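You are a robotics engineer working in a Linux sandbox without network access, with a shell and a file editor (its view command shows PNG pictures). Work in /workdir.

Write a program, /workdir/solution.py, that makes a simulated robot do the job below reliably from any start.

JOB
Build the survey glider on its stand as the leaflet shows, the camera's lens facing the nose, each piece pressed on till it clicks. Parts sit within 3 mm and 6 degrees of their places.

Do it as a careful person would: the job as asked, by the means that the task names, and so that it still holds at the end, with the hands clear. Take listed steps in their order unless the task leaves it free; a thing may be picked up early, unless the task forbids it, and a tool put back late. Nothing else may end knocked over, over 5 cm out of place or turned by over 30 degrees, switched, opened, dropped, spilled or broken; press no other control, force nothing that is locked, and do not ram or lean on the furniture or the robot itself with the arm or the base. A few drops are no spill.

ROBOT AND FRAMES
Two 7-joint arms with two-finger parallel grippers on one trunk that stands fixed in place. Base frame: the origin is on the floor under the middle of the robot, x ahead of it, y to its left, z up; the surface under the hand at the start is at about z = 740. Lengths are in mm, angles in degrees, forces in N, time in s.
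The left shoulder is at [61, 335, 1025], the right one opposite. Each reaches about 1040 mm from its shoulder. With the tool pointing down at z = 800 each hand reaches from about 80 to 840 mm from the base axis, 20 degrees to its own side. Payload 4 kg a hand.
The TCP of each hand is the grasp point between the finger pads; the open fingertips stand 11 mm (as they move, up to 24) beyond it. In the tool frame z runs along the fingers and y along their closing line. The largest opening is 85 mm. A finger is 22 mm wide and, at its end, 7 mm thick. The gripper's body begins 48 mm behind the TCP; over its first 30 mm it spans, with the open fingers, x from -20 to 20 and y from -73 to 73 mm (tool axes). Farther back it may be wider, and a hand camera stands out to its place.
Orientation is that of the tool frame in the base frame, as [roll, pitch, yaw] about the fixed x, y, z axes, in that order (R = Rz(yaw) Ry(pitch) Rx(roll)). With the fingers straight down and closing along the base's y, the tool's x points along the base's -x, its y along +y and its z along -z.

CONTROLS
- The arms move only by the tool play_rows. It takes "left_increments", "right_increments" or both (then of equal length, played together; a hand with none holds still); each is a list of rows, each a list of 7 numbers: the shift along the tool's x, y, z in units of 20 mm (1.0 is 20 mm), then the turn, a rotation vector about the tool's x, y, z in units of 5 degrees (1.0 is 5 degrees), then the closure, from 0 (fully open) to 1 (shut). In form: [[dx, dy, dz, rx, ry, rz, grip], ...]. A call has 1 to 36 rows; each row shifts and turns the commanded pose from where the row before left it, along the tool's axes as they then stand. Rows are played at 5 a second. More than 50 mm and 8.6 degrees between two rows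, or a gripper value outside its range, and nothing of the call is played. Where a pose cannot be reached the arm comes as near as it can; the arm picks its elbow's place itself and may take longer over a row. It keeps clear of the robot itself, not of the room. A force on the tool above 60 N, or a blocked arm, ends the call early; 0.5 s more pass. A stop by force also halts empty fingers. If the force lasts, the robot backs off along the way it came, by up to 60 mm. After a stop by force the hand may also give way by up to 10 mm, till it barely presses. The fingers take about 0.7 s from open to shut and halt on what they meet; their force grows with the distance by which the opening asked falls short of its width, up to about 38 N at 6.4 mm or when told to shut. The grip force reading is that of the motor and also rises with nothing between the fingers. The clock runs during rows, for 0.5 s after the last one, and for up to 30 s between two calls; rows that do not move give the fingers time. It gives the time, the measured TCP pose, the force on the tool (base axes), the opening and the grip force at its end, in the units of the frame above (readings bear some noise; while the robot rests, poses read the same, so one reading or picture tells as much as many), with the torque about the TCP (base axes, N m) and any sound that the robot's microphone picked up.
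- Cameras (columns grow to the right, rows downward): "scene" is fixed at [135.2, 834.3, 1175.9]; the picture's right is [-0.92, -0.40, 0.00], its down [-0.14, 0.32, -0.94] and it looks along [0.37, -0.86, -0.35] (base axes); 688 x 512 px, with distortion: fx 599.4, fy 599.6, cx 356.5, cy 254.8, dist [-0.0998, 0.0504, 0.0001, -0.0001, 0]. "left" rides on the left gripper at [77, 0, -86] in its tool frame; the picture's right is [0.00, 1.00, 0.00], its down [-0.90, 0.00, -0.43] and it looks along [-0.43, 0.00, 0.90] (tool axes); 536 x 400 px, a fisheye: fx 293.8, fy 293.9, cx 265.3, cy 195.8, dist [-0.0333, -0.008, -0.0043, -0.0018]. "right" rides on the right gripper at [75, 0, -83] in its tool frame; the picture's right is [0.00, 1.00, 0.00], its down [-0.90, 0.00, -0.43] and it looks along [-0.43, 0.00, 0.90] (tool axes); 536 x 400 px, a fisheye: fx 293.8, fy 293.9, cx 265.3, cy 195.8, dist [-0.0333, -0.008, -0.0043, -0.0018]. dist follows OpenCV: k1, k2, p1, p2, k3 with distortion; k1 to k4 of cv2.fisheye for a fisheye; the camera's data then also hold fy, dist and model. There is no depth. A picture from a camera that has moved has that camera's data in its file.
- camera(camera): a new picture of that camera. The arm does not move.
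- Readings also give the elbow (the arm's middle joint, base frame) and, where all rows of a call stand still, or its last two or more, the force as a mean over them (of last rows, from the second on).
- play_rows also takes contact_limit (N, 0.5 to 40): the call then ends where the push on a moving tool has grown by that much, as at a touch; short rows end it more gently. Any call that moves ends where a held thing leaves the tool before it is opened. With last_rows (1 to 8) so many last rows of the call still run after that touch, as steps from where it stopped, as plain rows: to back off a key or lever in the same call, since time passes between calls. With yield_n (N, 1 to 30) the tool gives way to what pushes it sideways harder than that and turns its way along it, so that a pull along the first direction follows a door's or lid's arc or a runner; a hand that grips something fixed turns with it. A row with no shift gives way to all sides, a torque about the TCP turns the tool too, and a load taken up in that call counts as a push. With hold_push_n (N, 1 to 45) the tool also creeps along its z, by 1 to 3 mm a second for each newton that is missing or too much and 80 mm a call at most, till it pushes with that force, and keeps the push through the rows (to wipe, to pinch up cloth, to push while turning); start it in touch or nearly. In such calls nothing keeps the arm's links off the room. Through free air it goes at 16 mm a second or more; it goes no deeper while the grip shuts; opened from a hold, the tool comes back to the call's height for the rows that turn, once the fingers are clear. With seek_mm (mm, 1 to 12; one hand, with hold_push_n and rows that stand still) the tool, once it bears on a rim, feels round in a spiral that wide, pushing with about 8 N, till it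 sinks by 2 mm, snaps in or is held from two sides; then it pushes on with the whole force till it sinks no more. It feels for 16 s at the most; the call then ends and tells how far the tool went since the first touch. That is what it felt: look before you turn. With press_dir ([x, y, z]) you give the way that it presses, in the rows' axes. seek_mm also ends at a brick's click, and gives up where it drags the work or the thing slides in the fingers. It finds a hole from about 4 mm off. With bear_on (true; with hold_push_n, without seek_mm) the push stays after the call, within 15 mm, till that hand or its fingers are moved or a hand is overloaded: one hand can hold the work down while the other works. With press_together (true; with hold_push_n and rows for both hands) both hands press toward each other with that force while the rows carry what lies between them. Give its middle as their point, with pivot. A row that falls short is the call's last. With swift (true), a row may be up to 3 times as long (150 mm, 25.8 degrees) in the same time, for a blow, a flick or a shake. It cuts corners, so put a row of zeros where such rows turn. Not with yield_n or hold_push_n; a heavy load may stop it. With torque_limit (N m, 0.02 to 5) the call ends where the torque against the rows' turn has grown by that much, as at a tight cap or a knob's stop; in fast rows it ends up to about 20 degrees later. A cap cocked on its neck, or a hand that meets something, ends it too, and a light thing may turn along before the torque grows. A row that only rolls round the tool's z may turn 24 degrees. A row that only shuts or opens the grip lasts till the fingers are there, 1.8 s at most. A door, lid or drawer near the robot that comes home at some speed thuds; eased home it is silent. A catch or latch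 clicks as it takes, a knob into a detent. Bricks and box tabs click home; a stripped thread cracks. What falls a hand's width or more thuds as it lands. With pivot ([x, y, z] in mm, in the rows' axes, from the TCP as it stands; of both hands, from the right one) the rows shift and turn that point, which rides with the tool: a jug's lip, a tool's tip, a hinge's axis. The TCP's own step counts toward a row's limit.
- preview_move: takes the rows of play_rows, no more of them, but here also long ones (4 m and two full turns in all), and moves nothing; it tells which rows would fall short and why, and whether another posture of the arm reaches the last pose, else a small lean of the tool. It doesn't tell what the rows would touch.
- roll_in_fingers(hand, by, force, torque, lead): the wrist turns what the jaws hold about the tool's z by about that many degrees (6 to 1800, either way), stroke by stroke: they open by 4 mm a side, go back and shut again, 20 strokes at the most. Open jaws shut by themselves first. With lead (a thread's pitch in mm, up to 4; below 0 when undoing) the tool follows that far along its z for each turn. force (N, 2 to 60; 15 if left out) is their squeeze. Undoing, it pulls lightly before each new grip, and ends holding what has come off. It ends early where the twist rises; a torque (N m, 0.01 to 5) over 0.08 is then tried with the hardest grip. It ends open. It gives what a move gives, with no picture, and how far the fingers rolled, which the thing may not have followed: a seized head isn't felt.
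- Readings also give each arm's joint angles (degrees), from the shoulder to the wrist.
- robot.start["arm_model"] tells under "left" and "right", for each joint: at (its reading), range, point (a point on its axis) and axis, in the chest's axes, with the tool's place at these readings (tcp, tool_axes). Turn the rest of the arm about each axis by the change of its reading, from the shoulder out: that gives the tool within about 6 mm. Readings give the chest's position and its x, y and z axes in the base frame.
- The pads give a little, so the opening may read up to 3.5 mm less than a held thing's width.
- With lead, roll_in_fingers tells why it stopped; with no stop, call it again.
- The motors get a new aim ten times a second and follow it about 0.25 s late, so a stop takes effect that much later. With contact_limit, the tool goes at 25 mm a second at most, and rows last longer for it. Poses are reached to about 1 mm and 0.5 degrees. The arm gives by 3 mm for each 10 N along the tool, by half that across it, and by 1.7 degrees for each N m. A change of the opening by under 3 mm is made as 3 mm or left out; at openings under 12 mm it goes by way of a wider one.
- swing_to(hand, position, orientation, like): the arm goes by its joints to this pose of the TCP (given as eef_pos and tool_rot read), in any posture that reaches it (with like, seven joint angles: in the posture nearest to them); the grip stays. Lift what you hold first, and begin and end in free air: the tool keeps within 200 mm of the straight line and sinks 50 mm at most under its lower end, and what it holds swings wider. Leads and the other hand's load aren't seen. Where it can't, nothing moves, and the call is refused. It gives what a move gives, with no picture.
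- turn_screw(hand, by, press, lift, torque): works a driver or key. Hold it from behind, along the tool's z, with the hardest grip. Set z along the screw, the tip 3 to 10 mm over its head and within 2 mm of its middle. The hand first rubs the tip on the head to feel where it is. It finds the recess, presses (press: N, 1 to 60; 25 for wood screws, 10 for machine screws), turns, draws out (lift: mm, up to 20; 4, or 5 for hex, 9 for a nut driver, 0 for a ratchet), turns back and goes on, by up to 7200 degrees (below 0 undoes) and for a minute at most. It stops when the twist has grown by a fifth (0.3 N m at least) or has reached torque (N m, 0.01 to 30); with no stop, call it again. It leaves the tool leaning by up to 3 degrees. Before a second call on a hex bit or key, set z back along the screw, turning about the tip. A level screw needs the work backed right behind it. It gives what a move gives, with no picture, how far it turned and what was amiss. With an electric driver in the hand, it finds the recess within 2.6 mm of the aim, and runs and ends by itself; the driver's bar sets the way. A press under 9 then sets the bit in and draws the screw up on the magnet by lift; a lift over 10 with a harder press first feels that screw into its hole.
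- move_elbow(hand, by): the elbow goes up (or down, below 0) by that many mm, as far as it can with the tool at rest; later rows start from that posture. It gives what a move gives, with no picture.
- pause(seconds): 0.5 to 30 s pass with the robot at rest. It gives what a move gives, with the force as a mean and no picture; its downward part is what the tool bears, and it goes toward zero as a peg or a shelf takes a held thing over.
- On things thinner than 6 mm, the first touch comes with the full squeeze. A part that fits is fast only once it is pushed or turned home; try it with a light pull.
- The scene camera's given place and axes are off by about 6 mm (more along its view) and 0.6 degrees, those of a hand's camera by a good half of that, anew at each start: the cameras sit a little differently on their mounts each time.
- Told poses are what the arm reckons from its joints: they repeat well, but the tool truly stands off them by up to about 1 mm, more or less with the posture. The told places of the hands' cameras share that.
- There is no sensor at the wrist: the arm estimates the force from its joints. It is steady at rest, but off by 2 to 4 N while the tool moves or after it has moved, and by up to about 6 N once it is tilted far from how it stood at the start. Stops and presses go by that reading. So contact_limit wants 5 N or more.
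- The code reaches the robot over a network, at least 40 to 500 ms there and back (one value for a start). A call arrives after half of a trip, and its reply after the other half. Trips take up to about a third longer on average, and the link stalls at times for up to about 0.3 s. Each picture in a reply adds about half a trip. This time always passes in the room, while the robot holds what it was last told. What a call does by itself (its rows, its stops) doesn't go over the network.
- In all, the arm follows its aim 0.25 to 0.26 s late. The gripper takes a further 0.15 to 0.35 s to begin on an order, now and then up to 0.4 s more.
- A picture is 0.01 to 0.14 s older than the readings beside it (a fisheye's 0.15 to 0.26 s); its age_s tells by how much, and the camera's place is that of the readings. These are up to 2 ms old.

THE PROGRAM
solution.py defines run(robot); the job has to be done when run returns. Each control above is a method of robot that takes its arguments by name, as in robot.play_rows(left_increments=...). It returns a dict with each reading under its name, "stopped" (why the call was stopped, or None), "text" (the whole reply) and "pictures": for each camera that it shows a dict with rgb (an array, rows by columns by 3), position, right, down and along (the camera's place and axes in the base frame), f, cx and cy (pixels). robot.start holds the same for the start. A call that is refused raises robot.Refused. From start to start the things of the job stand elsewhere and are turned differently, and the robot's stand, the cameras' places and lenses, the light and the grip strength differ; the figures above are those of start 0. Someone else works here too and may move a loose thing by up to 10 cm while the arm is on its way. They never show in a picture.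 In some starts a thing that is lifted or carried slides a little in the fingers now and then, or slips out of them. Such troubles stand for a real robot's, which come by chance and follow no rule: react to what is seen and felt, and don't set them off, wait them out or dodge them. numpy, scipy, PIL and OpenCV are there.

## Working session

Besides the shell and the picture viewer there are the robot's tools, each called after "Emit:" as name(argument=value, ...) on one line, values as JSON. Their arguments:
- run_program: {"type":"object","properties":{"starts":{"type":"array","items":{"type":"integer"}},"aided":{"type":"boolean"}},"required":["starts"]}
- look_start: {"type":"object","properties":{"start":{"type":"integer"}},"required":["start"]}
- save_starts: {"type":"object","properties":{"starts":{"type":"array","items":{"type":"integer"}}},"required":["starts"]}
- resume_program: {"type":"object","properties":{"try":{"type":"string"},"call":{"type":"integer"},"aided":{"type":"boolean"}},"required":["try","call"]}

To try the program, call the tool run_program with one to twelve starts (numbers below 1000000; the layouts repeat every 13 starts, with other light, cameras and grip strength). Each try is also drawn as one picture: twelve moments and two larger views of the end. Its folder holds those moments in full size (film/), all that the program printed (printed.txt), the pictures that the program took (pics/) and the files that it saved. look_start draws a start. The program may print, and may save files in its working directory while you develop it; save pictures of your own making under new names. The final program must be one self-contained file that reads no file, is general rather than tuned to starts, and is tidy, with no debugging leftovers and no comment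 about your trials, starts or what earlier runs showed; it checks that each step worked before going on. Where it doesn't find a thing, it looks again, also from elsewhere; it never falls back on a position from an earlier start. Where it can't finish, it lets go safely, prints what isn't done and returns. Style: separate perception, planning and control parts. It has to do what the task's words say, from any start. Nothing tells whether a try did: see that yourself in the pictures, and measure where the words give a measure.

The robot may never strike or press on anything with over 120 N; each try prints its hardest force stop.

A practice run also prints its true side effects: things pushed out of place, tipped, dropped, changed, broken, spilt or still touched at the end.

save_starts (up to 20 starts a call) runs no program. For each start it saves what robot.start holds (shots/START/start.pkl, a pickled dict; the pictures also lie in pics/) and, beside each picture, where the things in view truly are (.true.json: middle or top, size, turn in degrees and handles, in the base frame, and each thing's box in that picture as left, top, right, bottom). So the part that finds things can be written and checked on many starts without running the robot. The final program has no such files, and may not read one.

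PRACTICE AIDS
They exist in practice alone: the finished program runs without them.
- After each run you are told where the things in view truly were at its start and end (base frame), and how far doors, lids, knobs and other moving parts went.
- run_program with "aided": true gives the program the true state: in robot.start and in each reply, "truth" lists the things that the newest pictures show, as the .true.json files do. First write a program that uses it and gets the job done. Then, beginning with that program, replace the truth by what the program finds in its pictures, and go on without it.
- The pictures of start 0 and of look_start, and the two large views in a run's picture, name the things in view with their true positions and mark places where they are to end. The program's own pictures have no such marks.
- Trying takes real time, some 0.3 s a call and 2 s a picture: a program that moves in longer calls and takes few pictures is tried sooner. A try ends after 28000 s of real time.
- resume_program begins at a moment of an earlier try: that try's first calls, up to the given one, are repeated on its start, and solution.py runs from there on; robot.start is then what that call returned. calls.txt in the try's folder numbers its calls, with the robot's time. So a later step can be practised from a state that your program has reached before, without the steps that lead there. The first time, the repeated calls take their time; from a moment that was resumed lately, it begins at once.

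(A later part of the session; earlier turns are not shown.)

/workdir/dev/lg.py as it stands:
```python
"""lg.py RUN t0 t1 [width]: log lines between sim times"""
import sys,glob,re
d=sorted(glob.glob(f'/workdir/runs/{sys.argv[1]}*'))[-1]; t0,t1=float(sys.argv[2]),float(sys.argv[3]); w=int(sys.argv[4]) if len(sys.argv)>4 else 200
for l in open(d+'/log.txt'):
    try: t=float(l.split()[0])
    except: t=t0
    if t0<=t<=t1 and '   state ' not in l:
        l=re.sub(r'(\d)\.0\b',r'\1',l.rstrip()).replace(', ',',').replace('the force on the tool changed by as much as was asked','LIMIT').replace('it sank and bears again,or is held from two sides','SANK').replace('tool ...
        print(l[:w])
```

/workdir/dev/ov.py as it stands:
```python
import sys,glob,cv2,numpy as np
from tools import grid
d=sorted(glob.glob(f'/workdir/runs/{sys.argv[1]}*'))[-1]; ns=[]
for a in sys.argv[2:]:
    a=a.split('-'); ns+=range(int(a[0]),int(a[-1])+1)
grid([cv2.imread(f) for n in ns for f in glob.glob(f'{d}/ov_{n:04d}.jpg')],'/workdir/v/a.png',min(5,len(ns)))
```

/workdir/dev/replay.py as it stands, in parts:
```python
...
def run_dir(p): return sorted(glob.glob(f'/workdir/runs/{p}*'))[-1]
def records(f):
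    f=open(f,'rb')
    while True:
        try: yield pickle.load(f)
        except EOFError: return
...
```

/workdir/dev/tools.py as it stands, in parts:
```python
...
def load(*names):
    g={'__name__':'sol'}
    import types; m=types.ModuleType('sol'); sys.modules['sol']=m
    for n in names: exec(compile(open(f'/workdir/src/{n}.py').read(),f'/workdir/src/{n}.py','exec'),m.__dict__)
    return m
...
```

View /workdir/v/a.png

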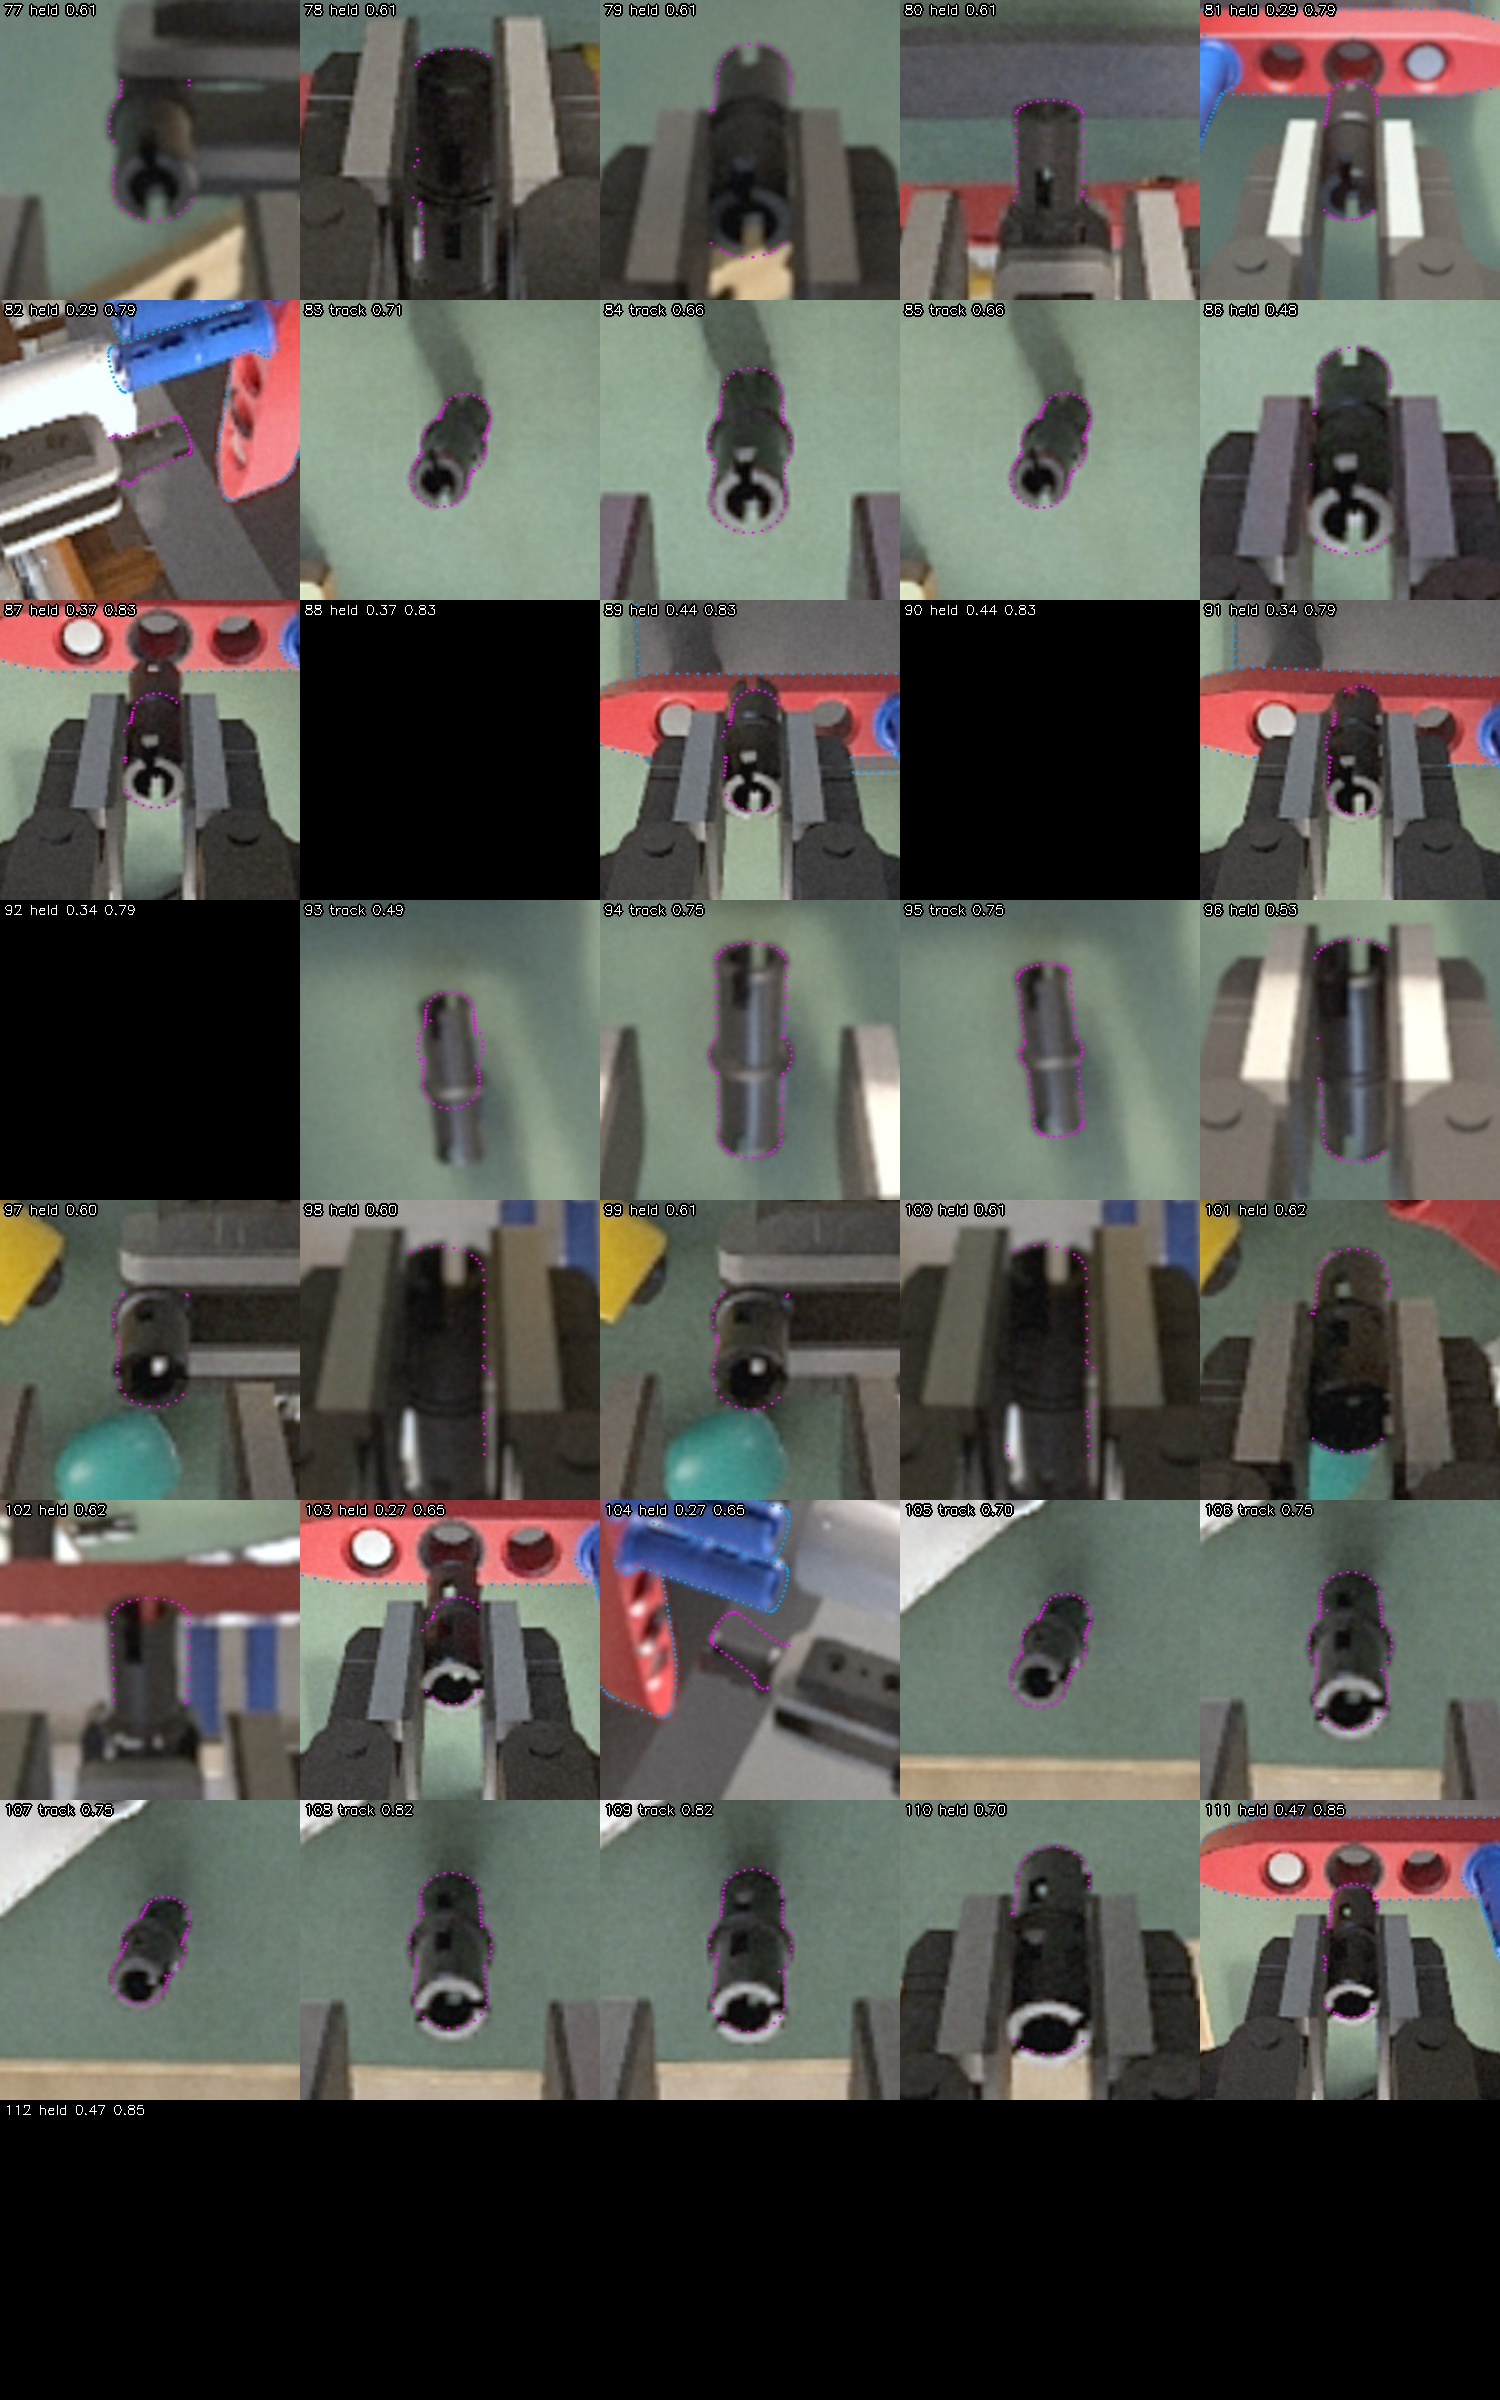

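```bash
cd /workdir; python3 dev/lg.py 017_start1 893 1075 210
```

```text
 893.9 seated#172 0.73 0.77 [0.3,-0.1,-1.1] [0.1,0.2,0]
 893.9 == green-tipped wing cpu 306
 893.9 take left canopy [440.8,157.1,759.7] (0,-7,7)X lean0 c0.1 open55 ASIDE
 905.1 track#173 canopy 0.92/0.92 d[1.2,0.4,0.3] a2 | camera pod 0.84/0.84 d[-0.3,0.5,-1.2] a2
 907.4 track#175 canopy 0.94/0.96 d[0,-0,0.2] a1 | camera pod 0.82/0.80 d[-0,-0,0.1] a0
 912.8 closed left 38.8 for 39.2
 914.6 held#176 l [0.9] n1 [0.2,0.2,2.3] [0.3,1,-2.9]
 914.6 put_down
 922.3 take left green-tipped wing [613.8,228.7,748.6] (0,-5,4)X lean0 c0.2 open55
 925.1 track#177 green-tipped wing 0.89/0.89 d[0.9,0.1,0.7] a1 | fin 0.90/0.90 d[-0.3,1.9,-2] a3
 927.7 track#179 green-tipped wing 0.86/0.83 d[-0.1,0.4,-0.7] a1 | fin 0.89/1.00 d[-0.3,0.5,-0.6] a0
 932.9 closed left 38.5 for 38.6
 934.7 held#180 l [0.85] n1 [0.8,0.2,1] [-0.1,0.8,0.8]
 934.7 seat left [477.7,-8.9,819.5]
 939.6 held#182 lr [0.86,1] n1 [-0,-0,0.4] [-0.2,-0.3,-0] G0.67 d[1.1,0.1,-1] @[32.5,-1,79.2] tilt0.6 yaw-0.1
 947.3 held#184 lr [0.86,1] n1 [-0.1,-0,0.1] [0.1,-0.2,-0] G0.74 d[-0,0.5,0] @[30.3,-2.2,69.3] tilt0.3 yaw-0
 970 PRESS 35 3 moved [ 0.3 0.6 -50.3] F [-3.1,-0.6,5] w 38.5 ['the left went: [0.4,1.3,-3.5]']
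 971 held#186 lr [0.73,1] n11 [1.3,0,-3.3] [0.4,2.5,-0.3] G0.78 d[-1.1,0.3,-0.6] @[29.3,-0.4,18.4] tilt2.7 yaw-2.3
 976.1 PRESS None None moved [-0.1 0.6 0.3] F [-2.9,0.6,2.4] w 38.5 LIMIT
 976.1 held#188 lr [0.79,1] n1 [-0.5,-0.1,-0.6] [0.4,0.4,-0.1] G0.78 d[0,-0.1,0] @[29.2,-1.3,19.2] tilt3 yaw-1.1
 981.5 seated#190 0.36 0.67 [-0.5,-0.8,3.2] [-0.8,2.1,2.5]
 986.4 search ['green-tipped wing']
 997.5 not found green-tipped wing
1007.7 found green-tipped wing [478.7,-8.1,820.1] [-0.01 0.25 0.97]
1007.7 take left green-tipped wing [478.7,-8.1,820.1] (-2.5,-75,1.5)X lean0 c8.4 open66
1013.2 track#191 green-tipped wing 0.89/0.89 d[-0.5,-0.7,0.8] a1 | camera pod 0.86/0.86 d[1.3,-0.2,-0.2] a1 | canopy 0.95/0.95 d[1.7,0.1,-0.6] a2
1015.5 track#193 green-tipped wing 0.84/0.83 d[0.3,-0.3,-1.4] a1 | camera pod 0.70/0.44 d[0.1,0.4,-0.4] a0 | canopy 0.94/0.92 d[-0.1,0.5,-0.7] a1
1020.7 closed left 49.5 for 50
1022.5 held#194 l [0.66] n1 [1.4,-0.5,0.4] [0.5,-0.4,0.4]
1022.5 put_down
1029.4 move left [488.1,116.9,771.2] off [13.8 0.2] dj 5 [3,50,-39,97,39,49,90] stopped in row 3 (left hand): LIMIT
1032.9 take left green-tipped wing [421.1,80.7,748.6] (0,-5,4)X lean0 c0 open55
1034.9 track#195 green-tipped wing 0.88/0.88 d[-0.2,3.6,8.9] a9 | canopy 0.92/0.92 d[1,-0.2,-0.4] a3
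1037.1 track#197 green-tipped wing 0.85/0.83 d[0.1,0.1,-0] a0 | canopy 0.93/0.95 d[-0.2,-0.1,0.6] a1
1042.2 closed left 38.5 for 38.6
1044 held#198 l [0.76] n1 [0.3,-0.2,0.3] [0.2,0.5,0.1]
1044 seat left [478.1,-8.2,818.2]
1049.3 held#200 lr [0.85,1] n1 [-0.2,0.4,0.8] [0.5,-0.3,0.1] G0.59 d[-0.5,-0.3,0] @[30.2,-3.3,77.4] tilt0.3 yaw-0.2
1056.9 held#202 lr [0.85,1] n1 [0,0.1,-0.1] [0.2,0.1,0] G0.70 d[-0.1,0.1,0.4] @[30.6,-1.1,69.1] tilt0.3 yaw-0.1
1070.4 PRESS 35 3 moved [ -7.1 4.4 -46.5] F [-2.8,-3.4,7.7] w 38.5 ['the left went: [-7.6,4.5,-0.1]']
1071.5 held#204 lr [0.88,1] n1 [-0.1,0.2,0.1] [0.1,-0.1,0.1] G0.69 d[-0.4,0.3,-0.4] @[37.4,-5.8,18.4] tilt0.6 yaw0.1
```

```bash
cd /workdir; python3 dev/lg.py 017_start1 39 430 150 | grep -v "elbow\|move\|closed" | head -70
```

```text
 39.4 found green-tipped wing [613.8,228.7,748.6] [-0.02 0. 1. ]
 39.4 found red-tipped wing [599.8,-120.1,749] [-0.01 -0. 1. ]
 39.4 found tailplane [519,-244,748.2] [-0.03 0. 1. ]
 39.4 found beam [453.2,91.7,770.6] [-0.01 -0.02 -1. ]
 39.4 found fin [515.7,300.7,760.5] [ 0.06 0.99 -0.11]
 39.4 found wing clamp [458.8,336.9,750.1] [0.01 0.03 1. ]
 39.4 found camera pod [494.4,240.8,749.9] [-0.01 0.01 1. ]
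 39.4 found canopy [442.4,157.6,759.5] [0.05 1. 0.03]
 39.4 found long pin [428.4,-213.8,756.5] [ 0.01 1. -0.05]
 39.4 found long pin [403.7,-296.3,757.2] [-0.05 1. -0.03]
 39.4 found long pin [454.5,-202.7,757.4] [ 0.02 1. -0.04]
 39.4 found long pin [329.2,25.8,755.1] [-0.01 1. 0.01]
 39.4 found short pin [440,-217.4,755.9] [-0.01 1. -0.02]
 39.4 found short pin [412.6,-363.9,755.3] [0.01 1. 0.02]
 39.4 == beam on the stand cpu 27
 39.4 take left beam [453.2,91.7,770.6] (60,0,15)Y lean0 c5.4 open35
 72.9 track#1 beam 0.88/0.88 d[1.1,-0.3,-2.1] a2 | canopy 0.92/0.92 d[-1.3,-0.4,0.3] a2
 75.6 track#3 beam 0.88/0.88 d[-0.3,0.1,-0.1] a0 | canopy 0.92/0.92 d[-0.1,0.3,-0.7] a3
 82.5 held#4 l [0.86] n1 [-0.9,0.2,1.3] [0.3,0,0.2]
 82.5 hand_over [507.2,165,902.2] (5,0,4)Y lean0 c2.8
 107.8 held#6 rl [0.72,0.83] n11 [-0.7,-0.1,1.7] [0.2,-0.2,-0]
 117.4 held#8 rl [0.65,0.82] n11 [-1,0.1,1.4] [0.2,0.1,-0.1]
 117.4 seat right [507.9,-9.1,800.5]
 132.1 held#10 rl [0.68,0.58] n11 [0.5,0.1,-0.1] [-3.9,0.1,0] G0.79 d[-0.2,-0.7,-0.8] @[-0.1,2,36.9] tilt3.8 yaw-179.8
 135.4 held#12 rl [0.68,0.61] n11 [0.4,0.1,-0.6] [-3,-0,0.1] G0.76 d[-1,0.1,0.2] @[1,0.7,27.5] tilt3 yaw-179.9
 150.8 held#14 rl [0.67,0.63] n11 [0.3,-0.1,-2] [-3.6,-0.7,0.2] G0.77 d[0.1,0.5,1.8] @[0.1,2.1,-0.9] tilt6.6 yaw179.5
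 156 held#16 rl [0.67,0.6] n11 [-0.2,-0.3,0.1] [3.4,0,-0] G0.76 d[0.1,-0.1,0.1] @[0.1,1.2,-1.2] tilt3.5 yaw179.5
 161.4 seated#18 0.67 0.75 [0.1,-0.1,-1.2] [1.4,-0.1,0]
 173.7 seated#20 0.67 0.79 [0.1,-0.8,-1.3] [2.7,-0.2,0.2]
 186.1 seated#22 0.67 0.8 [-0.1,-0.6,-1.4] [2.7,-0.1,0]
 186.1 == long pin in hole 3 cpu 266
 186.1 take right long pin [454.5,-202.7,757.4] (0,-4.5,5)X lean0 c2.6 open28
 198.4 track#23 long pin 0.98/0.98 d[0.1,-0.9,-2.1] a1 | tailplane 0.91/0.91 d[0.8,0.1,0.9] a1 | long pin 0.93/0.93 d[0.9,0.3,1.2] a1 | short pin 0.81
 200.7 track#25 long pin 0.88/0.86 d[1,0.3,3.2] a4 | tailplane 0.87/0.84 d[0.2,0.3,0.7] a1 | long pin 0.90/0.87 d[0.9,0.8,1.5] a1 | short pin 0.80/0.7
 202.8 track#27 long pin 0.88/0.91 d[0,0.2,-0.2] a1 | tailplane 0.85/0.86 d[0.1,-0.7,-0.6] a1 | long pin 0.89/0.92 d[-0,0.3,0] a1 | short pin 0.76/0.7
 210.2 held#28 r [0.89] n1 [0.6,0,1.1] [0.1,-0.5,-0.5] flip-42
 210.2 hand_over [519.8,-205.5,833.8] (0,0,24)Y lean0 c0.2
 217.3 held#30 lr [0.72,0.87] n11 [-0.1,-0.1,0.2] [0.2,1.2,0.2] flip-81
 222.3 held#32 lr [0.57,0.86] n11 [-0,0,0.1] [0.3,-0,-0.1] flip-63
 232.5 held#34 lr [0.68,0.81] n11 [2.4,0.6,1.4] [1.2,-1.5,-0.1]
 232.5 seat left [466.7,-8.9,801.1]
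 243.1 held#36 lr [0.84,0.91] n1 [-0.2,-0.8,-1.1] [-0.8,1.8,-0.7] G0.72 d[1.4,0,-0.4] @[43.1,-0.5,39.5] tilt1.7 yaw1
 245.8 held#38 lr [0.71,0.84] n11 [-0.6,-0.1,0.5] [-0.3,-0,-0.2] G0.72 d[-0.9,0,-0.6] @[41.8,-0.5,29.3] tilt0.5 yaw0.4
 262 held#40 lr [0.73,1] n11 [0.4,0.3,0.6] [-0.1,1.7,0.3] G0.74 d[-0.3,-0.4,-0.5] @[38,0.1,-0.6] tilt0.6 yaw0.1
 267.5 held#42 lr [0.71,1] n11 [-2.4,-0,-2] [0.3,8.9,-0.1] G0.74 d[-0.3,0.1,0] @[33.6,-0.2,-2.8] tilt9.9 yaw0.3
 272.6 seated#44 0.86 0.74 [0.1,-0.4,-1] [0.1,0.6,0.2]
 285.7 seated#46 0.89 0.73 [-0.4,-0.2,-0.9] [0.3,-0.3,0]
 299.2 seated#48 0.85 0.73 [-0.7,-0.1,-0.8] [0.6,-0.6,0.5]
 299.2 == long pin in hole 4 cpu 272
 299.2 take left long pin [329.2,25.8,755.1] (0,-4.5,5)X lean0 c2.8 open28
 320.4 swing right True
 322.7 track#49 long pin 0.95/0.95 d[-1.3,0.7,-0.3] a2
 324.9 track#51 long pin 0.92/0.91 d[0.1,-0.1,0.2] a1
 331.8 held#52 l [0.93] n1 [1.6,0,1.2] [0,-1,0.7] flip-41
 331.8 hand_over [449.9,186.2,833.8] (0,0,24)Y lean0 c0.7
 349 held#54 rl [0.78,0.84] n1 [0.6,0.2,-1.2] [0.2,-2,-0.7] flip-71
 358.8 held#56 rl [0.73,0.81] n11 [-0.6,0.5,2.2] [0.7,-0.4,-0.4]
 358.8 seat right [486.7,-8.7,800]
 372.8 held#58 rl [0.7,0.9] n11 [0.1,0.1,-1.4] [-1,0.3,-0.1] G0.71 d[1.1,-1,-0.3] @[21.4,0.4,40.6] tilt1 yaw0.1
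 376.1 held#60 rl [0.7,1] n11 [0.2,-0,-0.2] [0.3,0.3,-0.1] G0.72 d[0.1,-0.3,0.2] @[20.3,-0.2,29.3] tilt0.4 yaw0.2
 392.9 held#62 rl [1,1] n1 [-0.6,0,-0.5] [-0.3,0.8,-0] G0.75 d[1.6,0.2,-0] @[21.2,0.4,-0.3] tilt0.6 yaw0.7
 397.8 held#64 rl [1,1] n1 [-1.1,-0.2,-2.1] [-0.1,1.7,0.1] G0.74 d[-0.5,0.1,0] @[20,0.2,-1] tilt2.3 yaw0.6
 402.5 seated#66 0.84 0.75 [-0.6,0.1,-0.9] [-0.3,-0.4,-0.1]
 416.4 seated#68 0.8 0.73 [-0.5,-0.1,-3.8] [-0.3,-0.1,-0.1]
```

```bash
cd /workdir; python3 dev/ov.py 017_start1 1-15; python3 dev/lg.py 017_start1 39 430 170 | grep "PRESS" | head; grep -c snap runs/017_start1/log.txt; python3 - <<'E'
import json,glob
for s in range(13):
    T=json.load(open(f'/workdir/shots/{s}/pics/000_scene.true.json'))
    T=T if isinstance(T,list) else T['things']
    print(s,[{k:v for k,v in t.items() if k not in('name','box')} for t in T if 'beam' in t['name']])
E
```

```text
 149.8 PRESS 35 3 moved [ -0.2 -0.1 -22.7] F [-1.3,1.2,2.9] w 18.5 ['the right went: [0,-1.5,-9.3]'] SANK
 156 PRESS None None moved [ 0. 0. -0.4] F [-2.8,-0.8,6] w 18.5 LIMIT
 170.2 PRESS None None moved [ 0.1 0.1 -0.1] F [-2,-2.1,3] w 18.5 LIMIT
 182.6 PRESS None None moved [0.1 0. 0. ] F [-2.8,-3.1,3] w 18.5 LIMIT
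 261 PRESS 35 3 moved [ 2.3 -0.5 -24.8] F [-0.9,1.8,0.9] w 12 ['the left went: [0.7,-0.4,-0.3]'] SANK
 267.5 PRESS None None moved [ 0.8 0.2 -5.2] F [-2.2,2,1.6] w 11.5 LIMIT
 282 PRESS None None moved [ 0.3 -0.2 -0.4] F [-1.7,1.4,2.8] w 11.5 LIMIT
 295.3 PRESS None None moved [ 0.6 -0.2 -0.3] F [-1.3,0,3.4] w 11.5 LIMIT
 391.9 PRESS 35 3 moved [ 1.5 0.2 -25.6] F [-3.2,-0.6,1.7] w 11.5 ['the right went: [1.1,0,0.3]'] SANK
 397.8 PRESS None None moved [ 0.4 0.1 -2.9] F [-0.7,-0.9,0.9] w 11.5 LIMIT
0
0 [{'centre': [490.0, 132.0, 759.0], 'size': [19.0, 239.0, 20.0], 'yaw': -90.0, 'tilt': 0, 'foot_top_z': [749.0, 768.0]}]
1 [{'centre': [444.0, 93.0, 759.0], 'size': [19.0, 239.0, 20.0], 'yaw': -99.0, 'tilt': 0, 'foot_top_z': [749.0, 768.0]}]
2 [{'centre': [679.0, 64.0, 759.0], 'size': [19.0, 239.0, 20.0], 'yaw': 89.0, 'tilt': 0, 'foot_top_z': [749.0, 768.0]}]
3 [{'centre': [440.0, 82.0, 759.0], 'size': [19.0, 239.0, 20.0], 'yaw': -90.0, 'tilt': 0, 'foot_top_z': [749.0, 768.0]}]
4 [{'centre': [490.0, 132.0, 759.0], 'size': [19.0, 239.0, 20.0], 'yaw': -90.0, 'tilt': 0, 'foot_top_z': [749.0, 768.0]}]
5 [{'centre': [437.0, 64.0, 759.0], 'size': [19.0, 239.0, 20.0], 'yaw': -90.0, 'tilt': 0, 'foot_top_z': [749.0, 768.0]}]
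6 [{'centre': [388.0, 215.0, 759.0], 'size': [19.0, 239.0, 20.0], 'yaw': 91.0, 'tilt': 0, 'foot_top_z': [749.0, 768.0]}]
7 [{'centre': [429.0, 55.0, 759.0], 'size': [19.0, 239.0, 20.0], 'yaw': 83.0, 'tilt': 0, 'foot_top_z': [749.0, 768.0]}]
8 [{'centre': [490.0, 82.0, 759.0], 'size': [19.0, 239.0, 20.0], 'yaw': -90.0, 'tilt': 0, 'foot_top_z': [749.0, 768.0]}]
9 [{'centre': [440.0, 82.0, 759.0], 'size': [19.0, 239.0, 20.0], 'yaw': -90.0, 'tilt': 0, 'foot_top_z': [749.0, 768.0]}]
10 [{'centre': [334.0, 71.0, 759.0], 'size': [19.0, 239.0, 20.0], 'yaw': -111.0, 'tilt': 0, 'foot_top_z': [749.0, 768.0]}]
11 [{'centre': [440.0, 32.0, 759.0], 'size': [19.0, 239.0, 20.0], 'yaw': -90.0, 'tilt': 0, 'foot_top_z': [749.0, 768.0]}]
12 [{'centre': [381.0, 144.0, 759.0], 'size': [19.0, 239.0, 20.0], 'yaw': -85.0, 'tilt': 0, 'foot_top_z': [749.0, 768.0]}]
```

View /workdir/v/a.png

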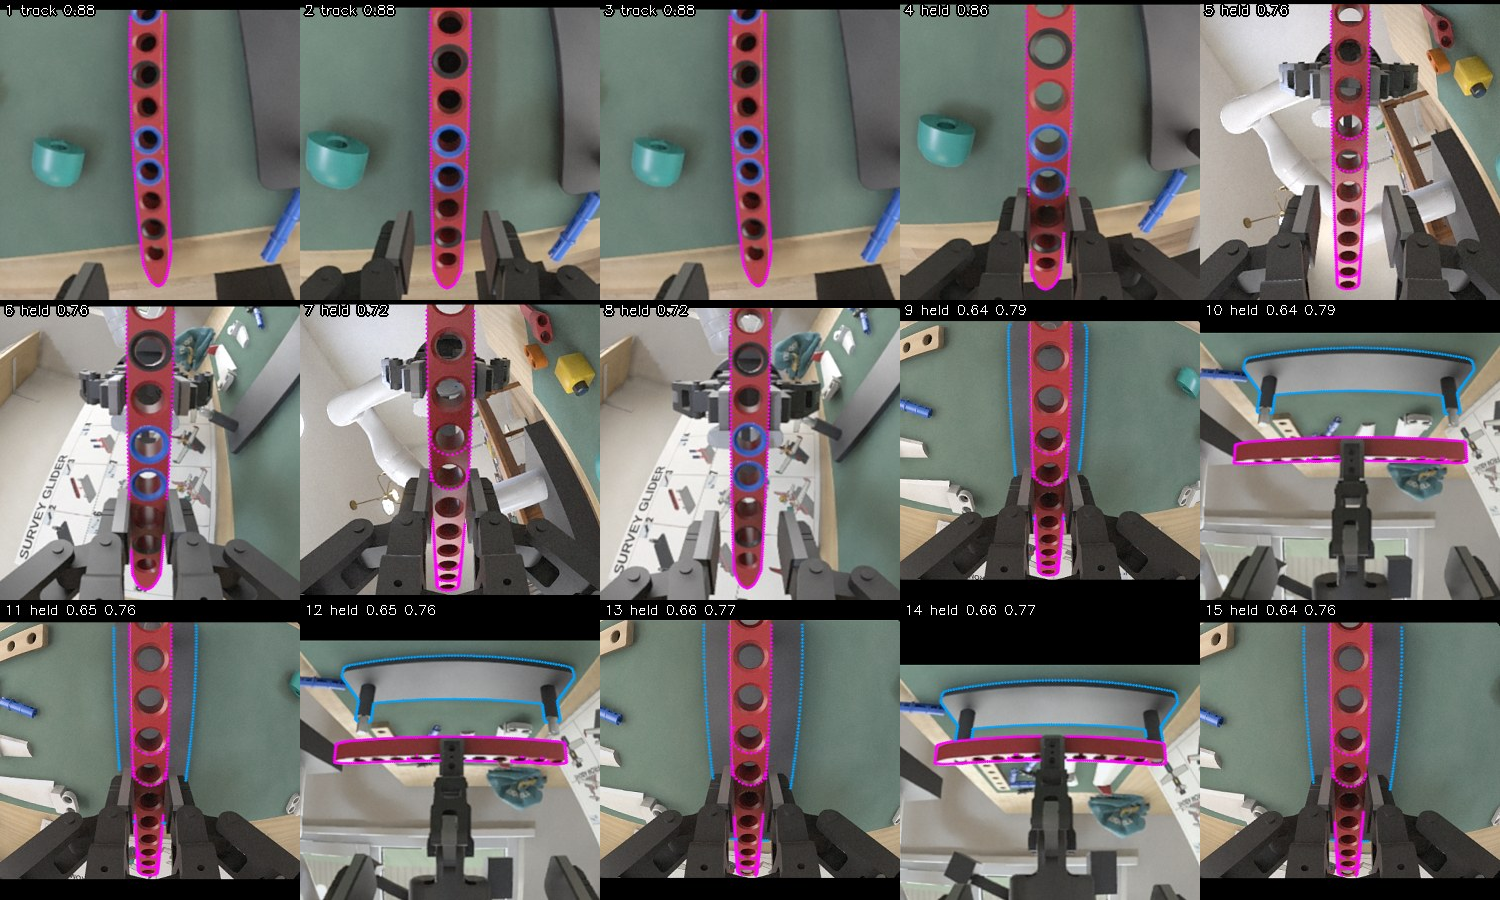

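```bash
cd /workdir; for s in 0 2 4; do awk '/==/{if(n)printf "%s ", c; c=0; n=1} /snap/{c++} END{print c}' runs/017_start$s/log.txt; done; python3 dev/lg.py 017_start2 413 475 220; echo; python3 dev/lg.py 017_start2 672 698 260;  python3 dev/lg.py 017_start2 805 830 260
```

```text
1 1 1 1 1 1 1 1 1 1 0
1 1 1 1 1 1 1 1 1 1 0
1 1 1 1 1 0
 413.2 seated#100 0.75 0.76 [-0.1,-0.1,-1.7] [0.1,0,0]
 413.2 == green-tipped wing cpu 47
 413.2 take right red-tipped wing [749,-120.6,749.3] (-2.5,75,1.5)X lean0 c0.5 open66 ASIDE
 420.9 track#101 red-tipped wing 0.96/0.96 d[0.1,1.1,-0.3] a2 | tailplane 0.94/0.94 d[-0.5,0.7,-0.1] a2
 422.5 track#103 red-tipped wing 0.93/0.92 d[0.3,-0.3,-0.6] a1 | tailplane 0.90/0.89 d[0,-0,0.4] a1
 426.7 note right [751.9,-194.9,780.4] F [-0.1,0.2,2.1] w 0 stopped in row 3 (right hand): the held thing left the tool; the commanded pose is now the measured one
 426.7 EXC close_on Slip('the piece has slipped out of the fingers')
 432.4 take right red-tipped wing [749.3,-119.8,748.4] (-2.5,75,1.5)X lean0 c0.7 open66 ASIDE
 435.6 track#104 red-tipped wing 0.95/0.95 d[-10.7,2.1,0.1] a3 | tailplane 0.93/0.93 d[0.5,-0.8,-0.2] a1
 437.4 track#106 red-tipped wing 0.91/0.90 d[0.1,0,-0.4] a1 | tailplane 0.90/0.87 d[-0,-0,-0.3] a1
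 441.6 note right [737.3,-191.8,781.6] F [-2.6,0.1,6] w 0 stopped in row 3 (right hand): the held thing left the tool; the commanded pose is now the measured one
 441.6 EXC close_on Slip('the piece has slipped out of the fingers')
 442.7 note right [689.4,-225.2,830.5] F [0.2,0.2,0.6] w 0 stopped in row 3 (right hand): the held thing left the tool; the commanded pose is now the measured one
 442.7 EXC move Slip('the piece has slipped out of the fingers')
 442.7 take right red-tipped wing [733.8,-117.8,746.5] (-2.5,75,1.5)X lean0 c0.4 open66 ASIDE
 444.4 track#107 red-tipped wing 0.93/0.93 d[9.7,2,1.2] a1 | tailplane 0.93/0.93 d[-0.1,0.1,0.5] a1
 446.1 track#109 red-tipped wing 0.93/0.92 d[0.3,-0,-0.8] a0 | tailplane 0.91/0.89 d[0,0,-0.3] a1
 450.4 closed right 49.7 for 50
 452.1 held#110 r [0.8] n1 [0.7,0.9,0.4] [-0.3,0.1,-0.1]
 452.1 put_down
 466.5 take right tailplane [667.9,-215.2,748.1] (0,0,8.5)Y lean0 c0.1 open35 ASIDE
 472 track#111 tailplane 0.92/0.92 d[-0.2,0.6,-0.1] a1
 473.6 track#113 tailplane 0.89/0.89 d[0,-0.4,-0.1] a0

 672.1 held#152 r [0.81] n1 [0.8,0.1,-0.2] [-0.2,0,0]
 672.1 seat right [587.9,-6.7,818.1]
 685.4 move left [424.2,-91.6,928] off [48.7 6.8] dj 22 [74,47,2,82,51,81,-28] ['left hand out of reach,approached as far as the arm can: row 12 (row 12: the arm would meet the other arm; short by 11 mm and 2 degrees)']
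 685.4 EXC seat Mishap('the left hand did not get where it should')
 691.1 move left [480,370,1060] off [2.3 0.4] dj 24 [-30,18,-34,85,10,79,86]
 691.1 seat right [587.9,-6.7,818.1]
 697.1 move left [424.2,-91.6,928] off [50. 7.] dj 20 [72,47,0,82,52,82,-29] ['left hand out of reach,approached as far as the arm can: row 12 (row 12: the arm would meet the other arm; short by 12 mm and 2 degrees)']
 697.1 EXC seat Mishap('the left hand did not get where it should')
 805.3 move left [424.2,-91.6,928] off [56.8 8.1] dj 23 [73,45,3,84,50,80,-28] ['left hand out of reach,approached as far as the arm can: row 12 (row 12: the arm would meet the other arm; short by 20 mm and 3 degrees)']
 805.3 EXC seat Mishap('the left hand did not get where it should')
 805.3 EXC carry_out GiveUp('dev: too many mishaps')
 805.3 put_down
 809.2 move right [565.9,124.6,900.9] off [45.1 0.1] dj 66 [23,76,-93,34,81,105,121] ['right hand out of reach,approached as far as the arm can: row 3 (row 3: the arm would meet the other arm; short by 11 mm and 0 degrees)']
 809.2 EXC put_down Mishap('the right hand did not get where it should')
 816.6 elbow {'hand': 'right','by': 93.35323978404995} [29.3,62.2,-31.9,34.9,24.8,89.9,133.5]
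 823.2 end cpu 89
```

```bash
cd /workdir; python3 dev/lg.py 017_start4 305 352 270; echo; python3 dev/lg.py 017_start4 530 760 150 | grep -v "not found\|elbow"
```

```text
 305.8 elbow {'hand': 'left','by': 42.43193061636748} [-10.3,54.2,-46,112.2,-76.7,20.5,58.2]
 307.6 held#48 lr [0.78,0.88] n1 [-0.5,0.1,0.4] [0.1,-1.9,0] flip-71
 313.8 closed left 11.5 for 11.8
 317.4 held#50 lr [0.62,0.83] n11 [0.2,-0.4,1.9] [-1.6,-0.2,-0.1]
 317.4 seat left [567.1,42.1,797.1]
 326.9 move right [393.5,104.2,916.9] off [19.5 6.5] dj 26 [69,43,-8,85,50,72,46] ['right hand out of reach,approached as far as the arm can: row 12 (row 12: the arm would meet the other arm; short by 20 mm and 6 degrees)']
 326.9 EXC seat Mishap('the right hand did not get where it should')
 334.6 swing right True
 334.6 seat left [567.1,42.1,797.1]
 340.5 move right [393.5,104.2,916.9] off [34.5 5.2] dj 8 [49,49,-43,84,68,92,38] ['right hand out of reach,approached as far as the arm can: row 13 (row 13: the arm would meet the other arm; short by 35 mm and 5 degrees)']
 340.5 EXC seat Mishap('the right hand did not get where it should')
 344.2 seat left [567.1,42.1,797.1]
 350 move right [393.5,104.2,916.9] off [36.5 5.3] dj 9 [49,50,-44,84,68,92,37] ['right hand out of reach,approached as far as the arm can: row 13 (row 13: the arm would meet the other arm; short by 36 mm and 5 degrees)']
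 350 EXC seat Mishap('the right hand did not get where it should')

 531.2 held#90 lr [0.48,0.89] n11 [0.8,0.4,0.6] [-0.4,-0.9,0.2]
 531.2 seat left [427.3,41.8,837.3]
 549.6 EXC sight_held Mishap("the short pin doesn't sit in the fingers as it should")
 549.6 held#92 lr [0.44,0.15] n11 [-0,-0,0] [0,0,0] G0.84 d[1.3,-0.3,-0.4] @[80.4,0.5,76.7] tilt178 yaw90
 554.7 put_down
 563.8 take left short pin [440,114.3,787.7] (0,0,24)Y lean0 c0 open28
 565.8 track#93 short pin 0.64/0.64 d[0.7,1.7,-1] a2
 568 track#95 short pin 0.57/0.53 d[0.4,0.6,-1.1] a1
 573.3 closed left 12.1 for 11.8
 575.1 held#96 l [0.53] n11 [0.9,0.3,0.7] [-0.6,0.5,0.1]
 575.1 seat left [428.7,41.8,837.1]
 587.3 held#98 lr [0.52,0.21] n11 [1.2,0.3,-1.2] [-0,0.8,0.1] G0.85 d[-0.2,0.3,0.1] @[79.5,-0.4,78.9] tilt179.1 yaw89.9
 590.2 EXC sight_held Mishap("the short pin doesn't sit in the fingers as it should")
 590.2 held#100 lr [0.46,0.12] n11 [-0,0,0] [0,0,0] G0.87 d[0,-0.9,0.2] @[79.9,0.4,68.8] tilt172.3 yaw89.5
 595.2 put_down
 604.5 take left short pin [440,114.3,787.7] (0,0,24)Y lean0 c0 open28
 606.9 track#101 short pin 0.62/0.62 d[1.1,1.8,-0.6] a2
 609.5 track#103 short pin 0.56/0.53 d[0.3,0.4,-0.5] a5
 611.6 track#105 short pin 0.51/0.51 d[0,-0.2,0.2] a2 | short pin 0.52/0.52 d[0.1,0.3,-0.6] a0 | short pin 0.40/0.40 d[0.1,1.8,0.1] a0
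 611.6 EXC take Mishap('the short pin is no longer where it was seen')
 619.3 swing left True
 619.3 search ['short pin']
 671 found short pin [607.3,-351.1,752] [-0. 1. -0.03]
 671 take right short pin [607.3,-351.1,752] (0,-4.5,5)X lean0 c3.3 open28
 686.6 track#106 short pin 0.01/0.01 d[1.2,1.2,-0] a1 | short pin 0.31/0.31 d[-0.7,0.1,-0] a0 | short pin 0.30/0.30 d[-1.6,0,0] a0 | short pin 0.31/0.
 686.6 EXC take Mishap('the short pin is no longer where it was seen')
 692.2 search ['short pin']
 731.9 found short pin [712.2,-426.1,745.9] [-0. 1. -0.01]
 731.9 take right short pin [712.2,-426.1,745.9] (0,-4.5,5)X lean0 c2.9 open28
 748.5 track#107 short pin 0.22/0.22 d[9.8,-4.5,-0.4] a12 | short pin 0.37/0.37 d[0.2,0.3,0.2] a0 | short pin 0.37/0.37 d[0.3,0.4,0.2] a0 | short pin 
 748.5 EXC take Mishap('the short pin is no longer where it was seen')
 753.5 search ['short pin']
```

```bash
cd /workdir; cat > dev/cl.py <<'E'
"""cl.py RUN t0 t1 hand: calls"""
from replay import *
run,t0,t1,h=sys.argv[1],float(sys.argv[2]),float(sys.argv[3]),sys.argv[4]
for n,k,r in records(run_dir(run)+'/calls.pkl'):
    if t0<=r['t']<=t1 and n!='camera' and (h+'_increments' in k or k.get('hand')==h):
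        rows=k.get(h+'_increments',[])
        print(f"{r['t']:.1f}",n[:5],len(rows),rows and round(rows[-1][6],2),{a:b for a,b in k.items() if 'incr' not in a and a not in('hand','press_dir','like','position','orientation')} or '',r[h+'_eef_pos'],r[h+'_tool_rot'],'F',r[h+'_contact_force'],'w',r[h+'_grip_width'],np.round(r[h+'_joint angles']).astype(int).tolist(),(r['stopped'] or '')[:70],[l[:40] for l in r['text'].split('\n') if 'heard' in l] or '')
E
python3 dev/cl.py 017_start2 422 452 right; echo; python3 dev/cl.py 017_start0 196 226 left
```

```text
422.5 play_ 4 0.22  [749.2, -194.5, 800.9] [179.8, -0.4, -91.8] F [-0.8, 0.6, 1.5] w 66.2 [16, 70, 23, 32, -21, 81, -96]  
425.0 play_ 5 0.22 {'contact_limit': 10} [749.8, -194.6, 770.7] [179.7, 0.3, -91.9] F [0.2, -0.9, 2.9] w 66.2 [16, 72, 22, 33, -22, 77, -96]  
426.7 play_ 3 1.0  [751.9, -194.9, 780.4] [179.8, 0.5, -92.2] F [-0.1, 0.2, 2.1] w 0.0 [16, 72, 22, 32, -22, 79, -96] stopped in row 3 (right hand): the held thing left the tool; the comma 
432.4 play_ 25 1.0  [480.0, -370.5, 1060.1] [179.9, -0.2, 89.8] F [-0.7, 0.2, 1.0] w 0.0 [-19, 17, -18, 85, 5, 79, 91]  
435.6 play_ 12 0.0  [713.4, -192.8, 850.4] [-179.9, -0.2, 88.1] F [-1.1, 0.4, 1.6] w 85.0 [7, 60, -14, 44, 12, 76, 71]  
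437.4 play_ 4 0.22  [737.9, -192.0, 800.7] [-179.8, 0.3, 91.1] F [0.1, 0.8, 1.8] w 65.9 [8, 68, -14, 36, 13, 76, 75]  
439.9 play_ 5 0.22 {'contact_limit': 10} [738.0, -192.4, 771.5] [179.5, 0.3, 91.1] F [-1.1, 2.1, 1.6] w 65.9 [8, 69, -13, 40, 14, 72, 74]  
441.6 play_ 3 1.0  [737.3, -191.8, 781.6] [-180.0, -0.1, 91.3] F [-2.6, 0.1, 6.0] w 0.0 [8, 69, -14, 38, 13, 74, 75] stopped in row 3 (right hand): the held thing left the tool; the comma 
442.7 play_ 13 1.0  [689.4, -225.2, 830.5] [179.7, 0.0, 91.2] F [0.2, 0.2, 0.6] w 0.0 [4, 57, -14, 57, 13, 68, 75] stopped in row 3 (right hand): the held thing left the tool; the comma 
444.4 play_ 4 0.0  [702.3, -193.0, 850.4] [179.6, 0.6, 91.3] F [-0.1, 0.2, 2.5] w 85.3 [7, 58, -14, 49, 13, 73, 73]  
446.1 play_ 4 0.22  [747.4, -190.3, 801.0] [179.7, 0.2, 90.8] F [-0.4, -0.8, 1.6] w 65.9 [8, 70, -13, 33, 13, 78, 75]  
448.6 play_ 5 0.22 {'contact_limit': 10} [748.0, -190.7, 770.6] [-179.9, 0.6, 90.8] F [-1.2, 0.2, 2.2] w 65.9 [8, 72, -13, 33, 13, 76, 75]  
450.4 play_ 3 1.0  [748.0, -190.6, 770.9] [-179.9, 0.5, 90.7] F [-1.4, 0.1, 2.1] w 49.7 [8, 72, -13, 33, 13, 76, 75]  

217.3 play_ 26 0.7  [518.6, -120.4, 911.6] [-170.5, 36.4, 105.5] F [-0.3, -0.6, 0.9] w 25.5 [-2, 89, -111, 84, 86, 74, 175]  
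218.3 move_ 0 [] {'by': 281.43234093901856} [518.6, -120.0, 911.7] [-170.6, 36.4, 105.5] F [-0.3, -0.5, 0.7] w 25.5 [-2, 89, -111, 84, 86, 74, 175]  
223.8 play_ 24 0.7  [480.0, 370.6, 1060.5] [-179.8, -0.1, -90.2] F [0.8, -1.3, 0.3] w 25.5 [-50, 50, -101, 84, 50, 102, 48]  
```

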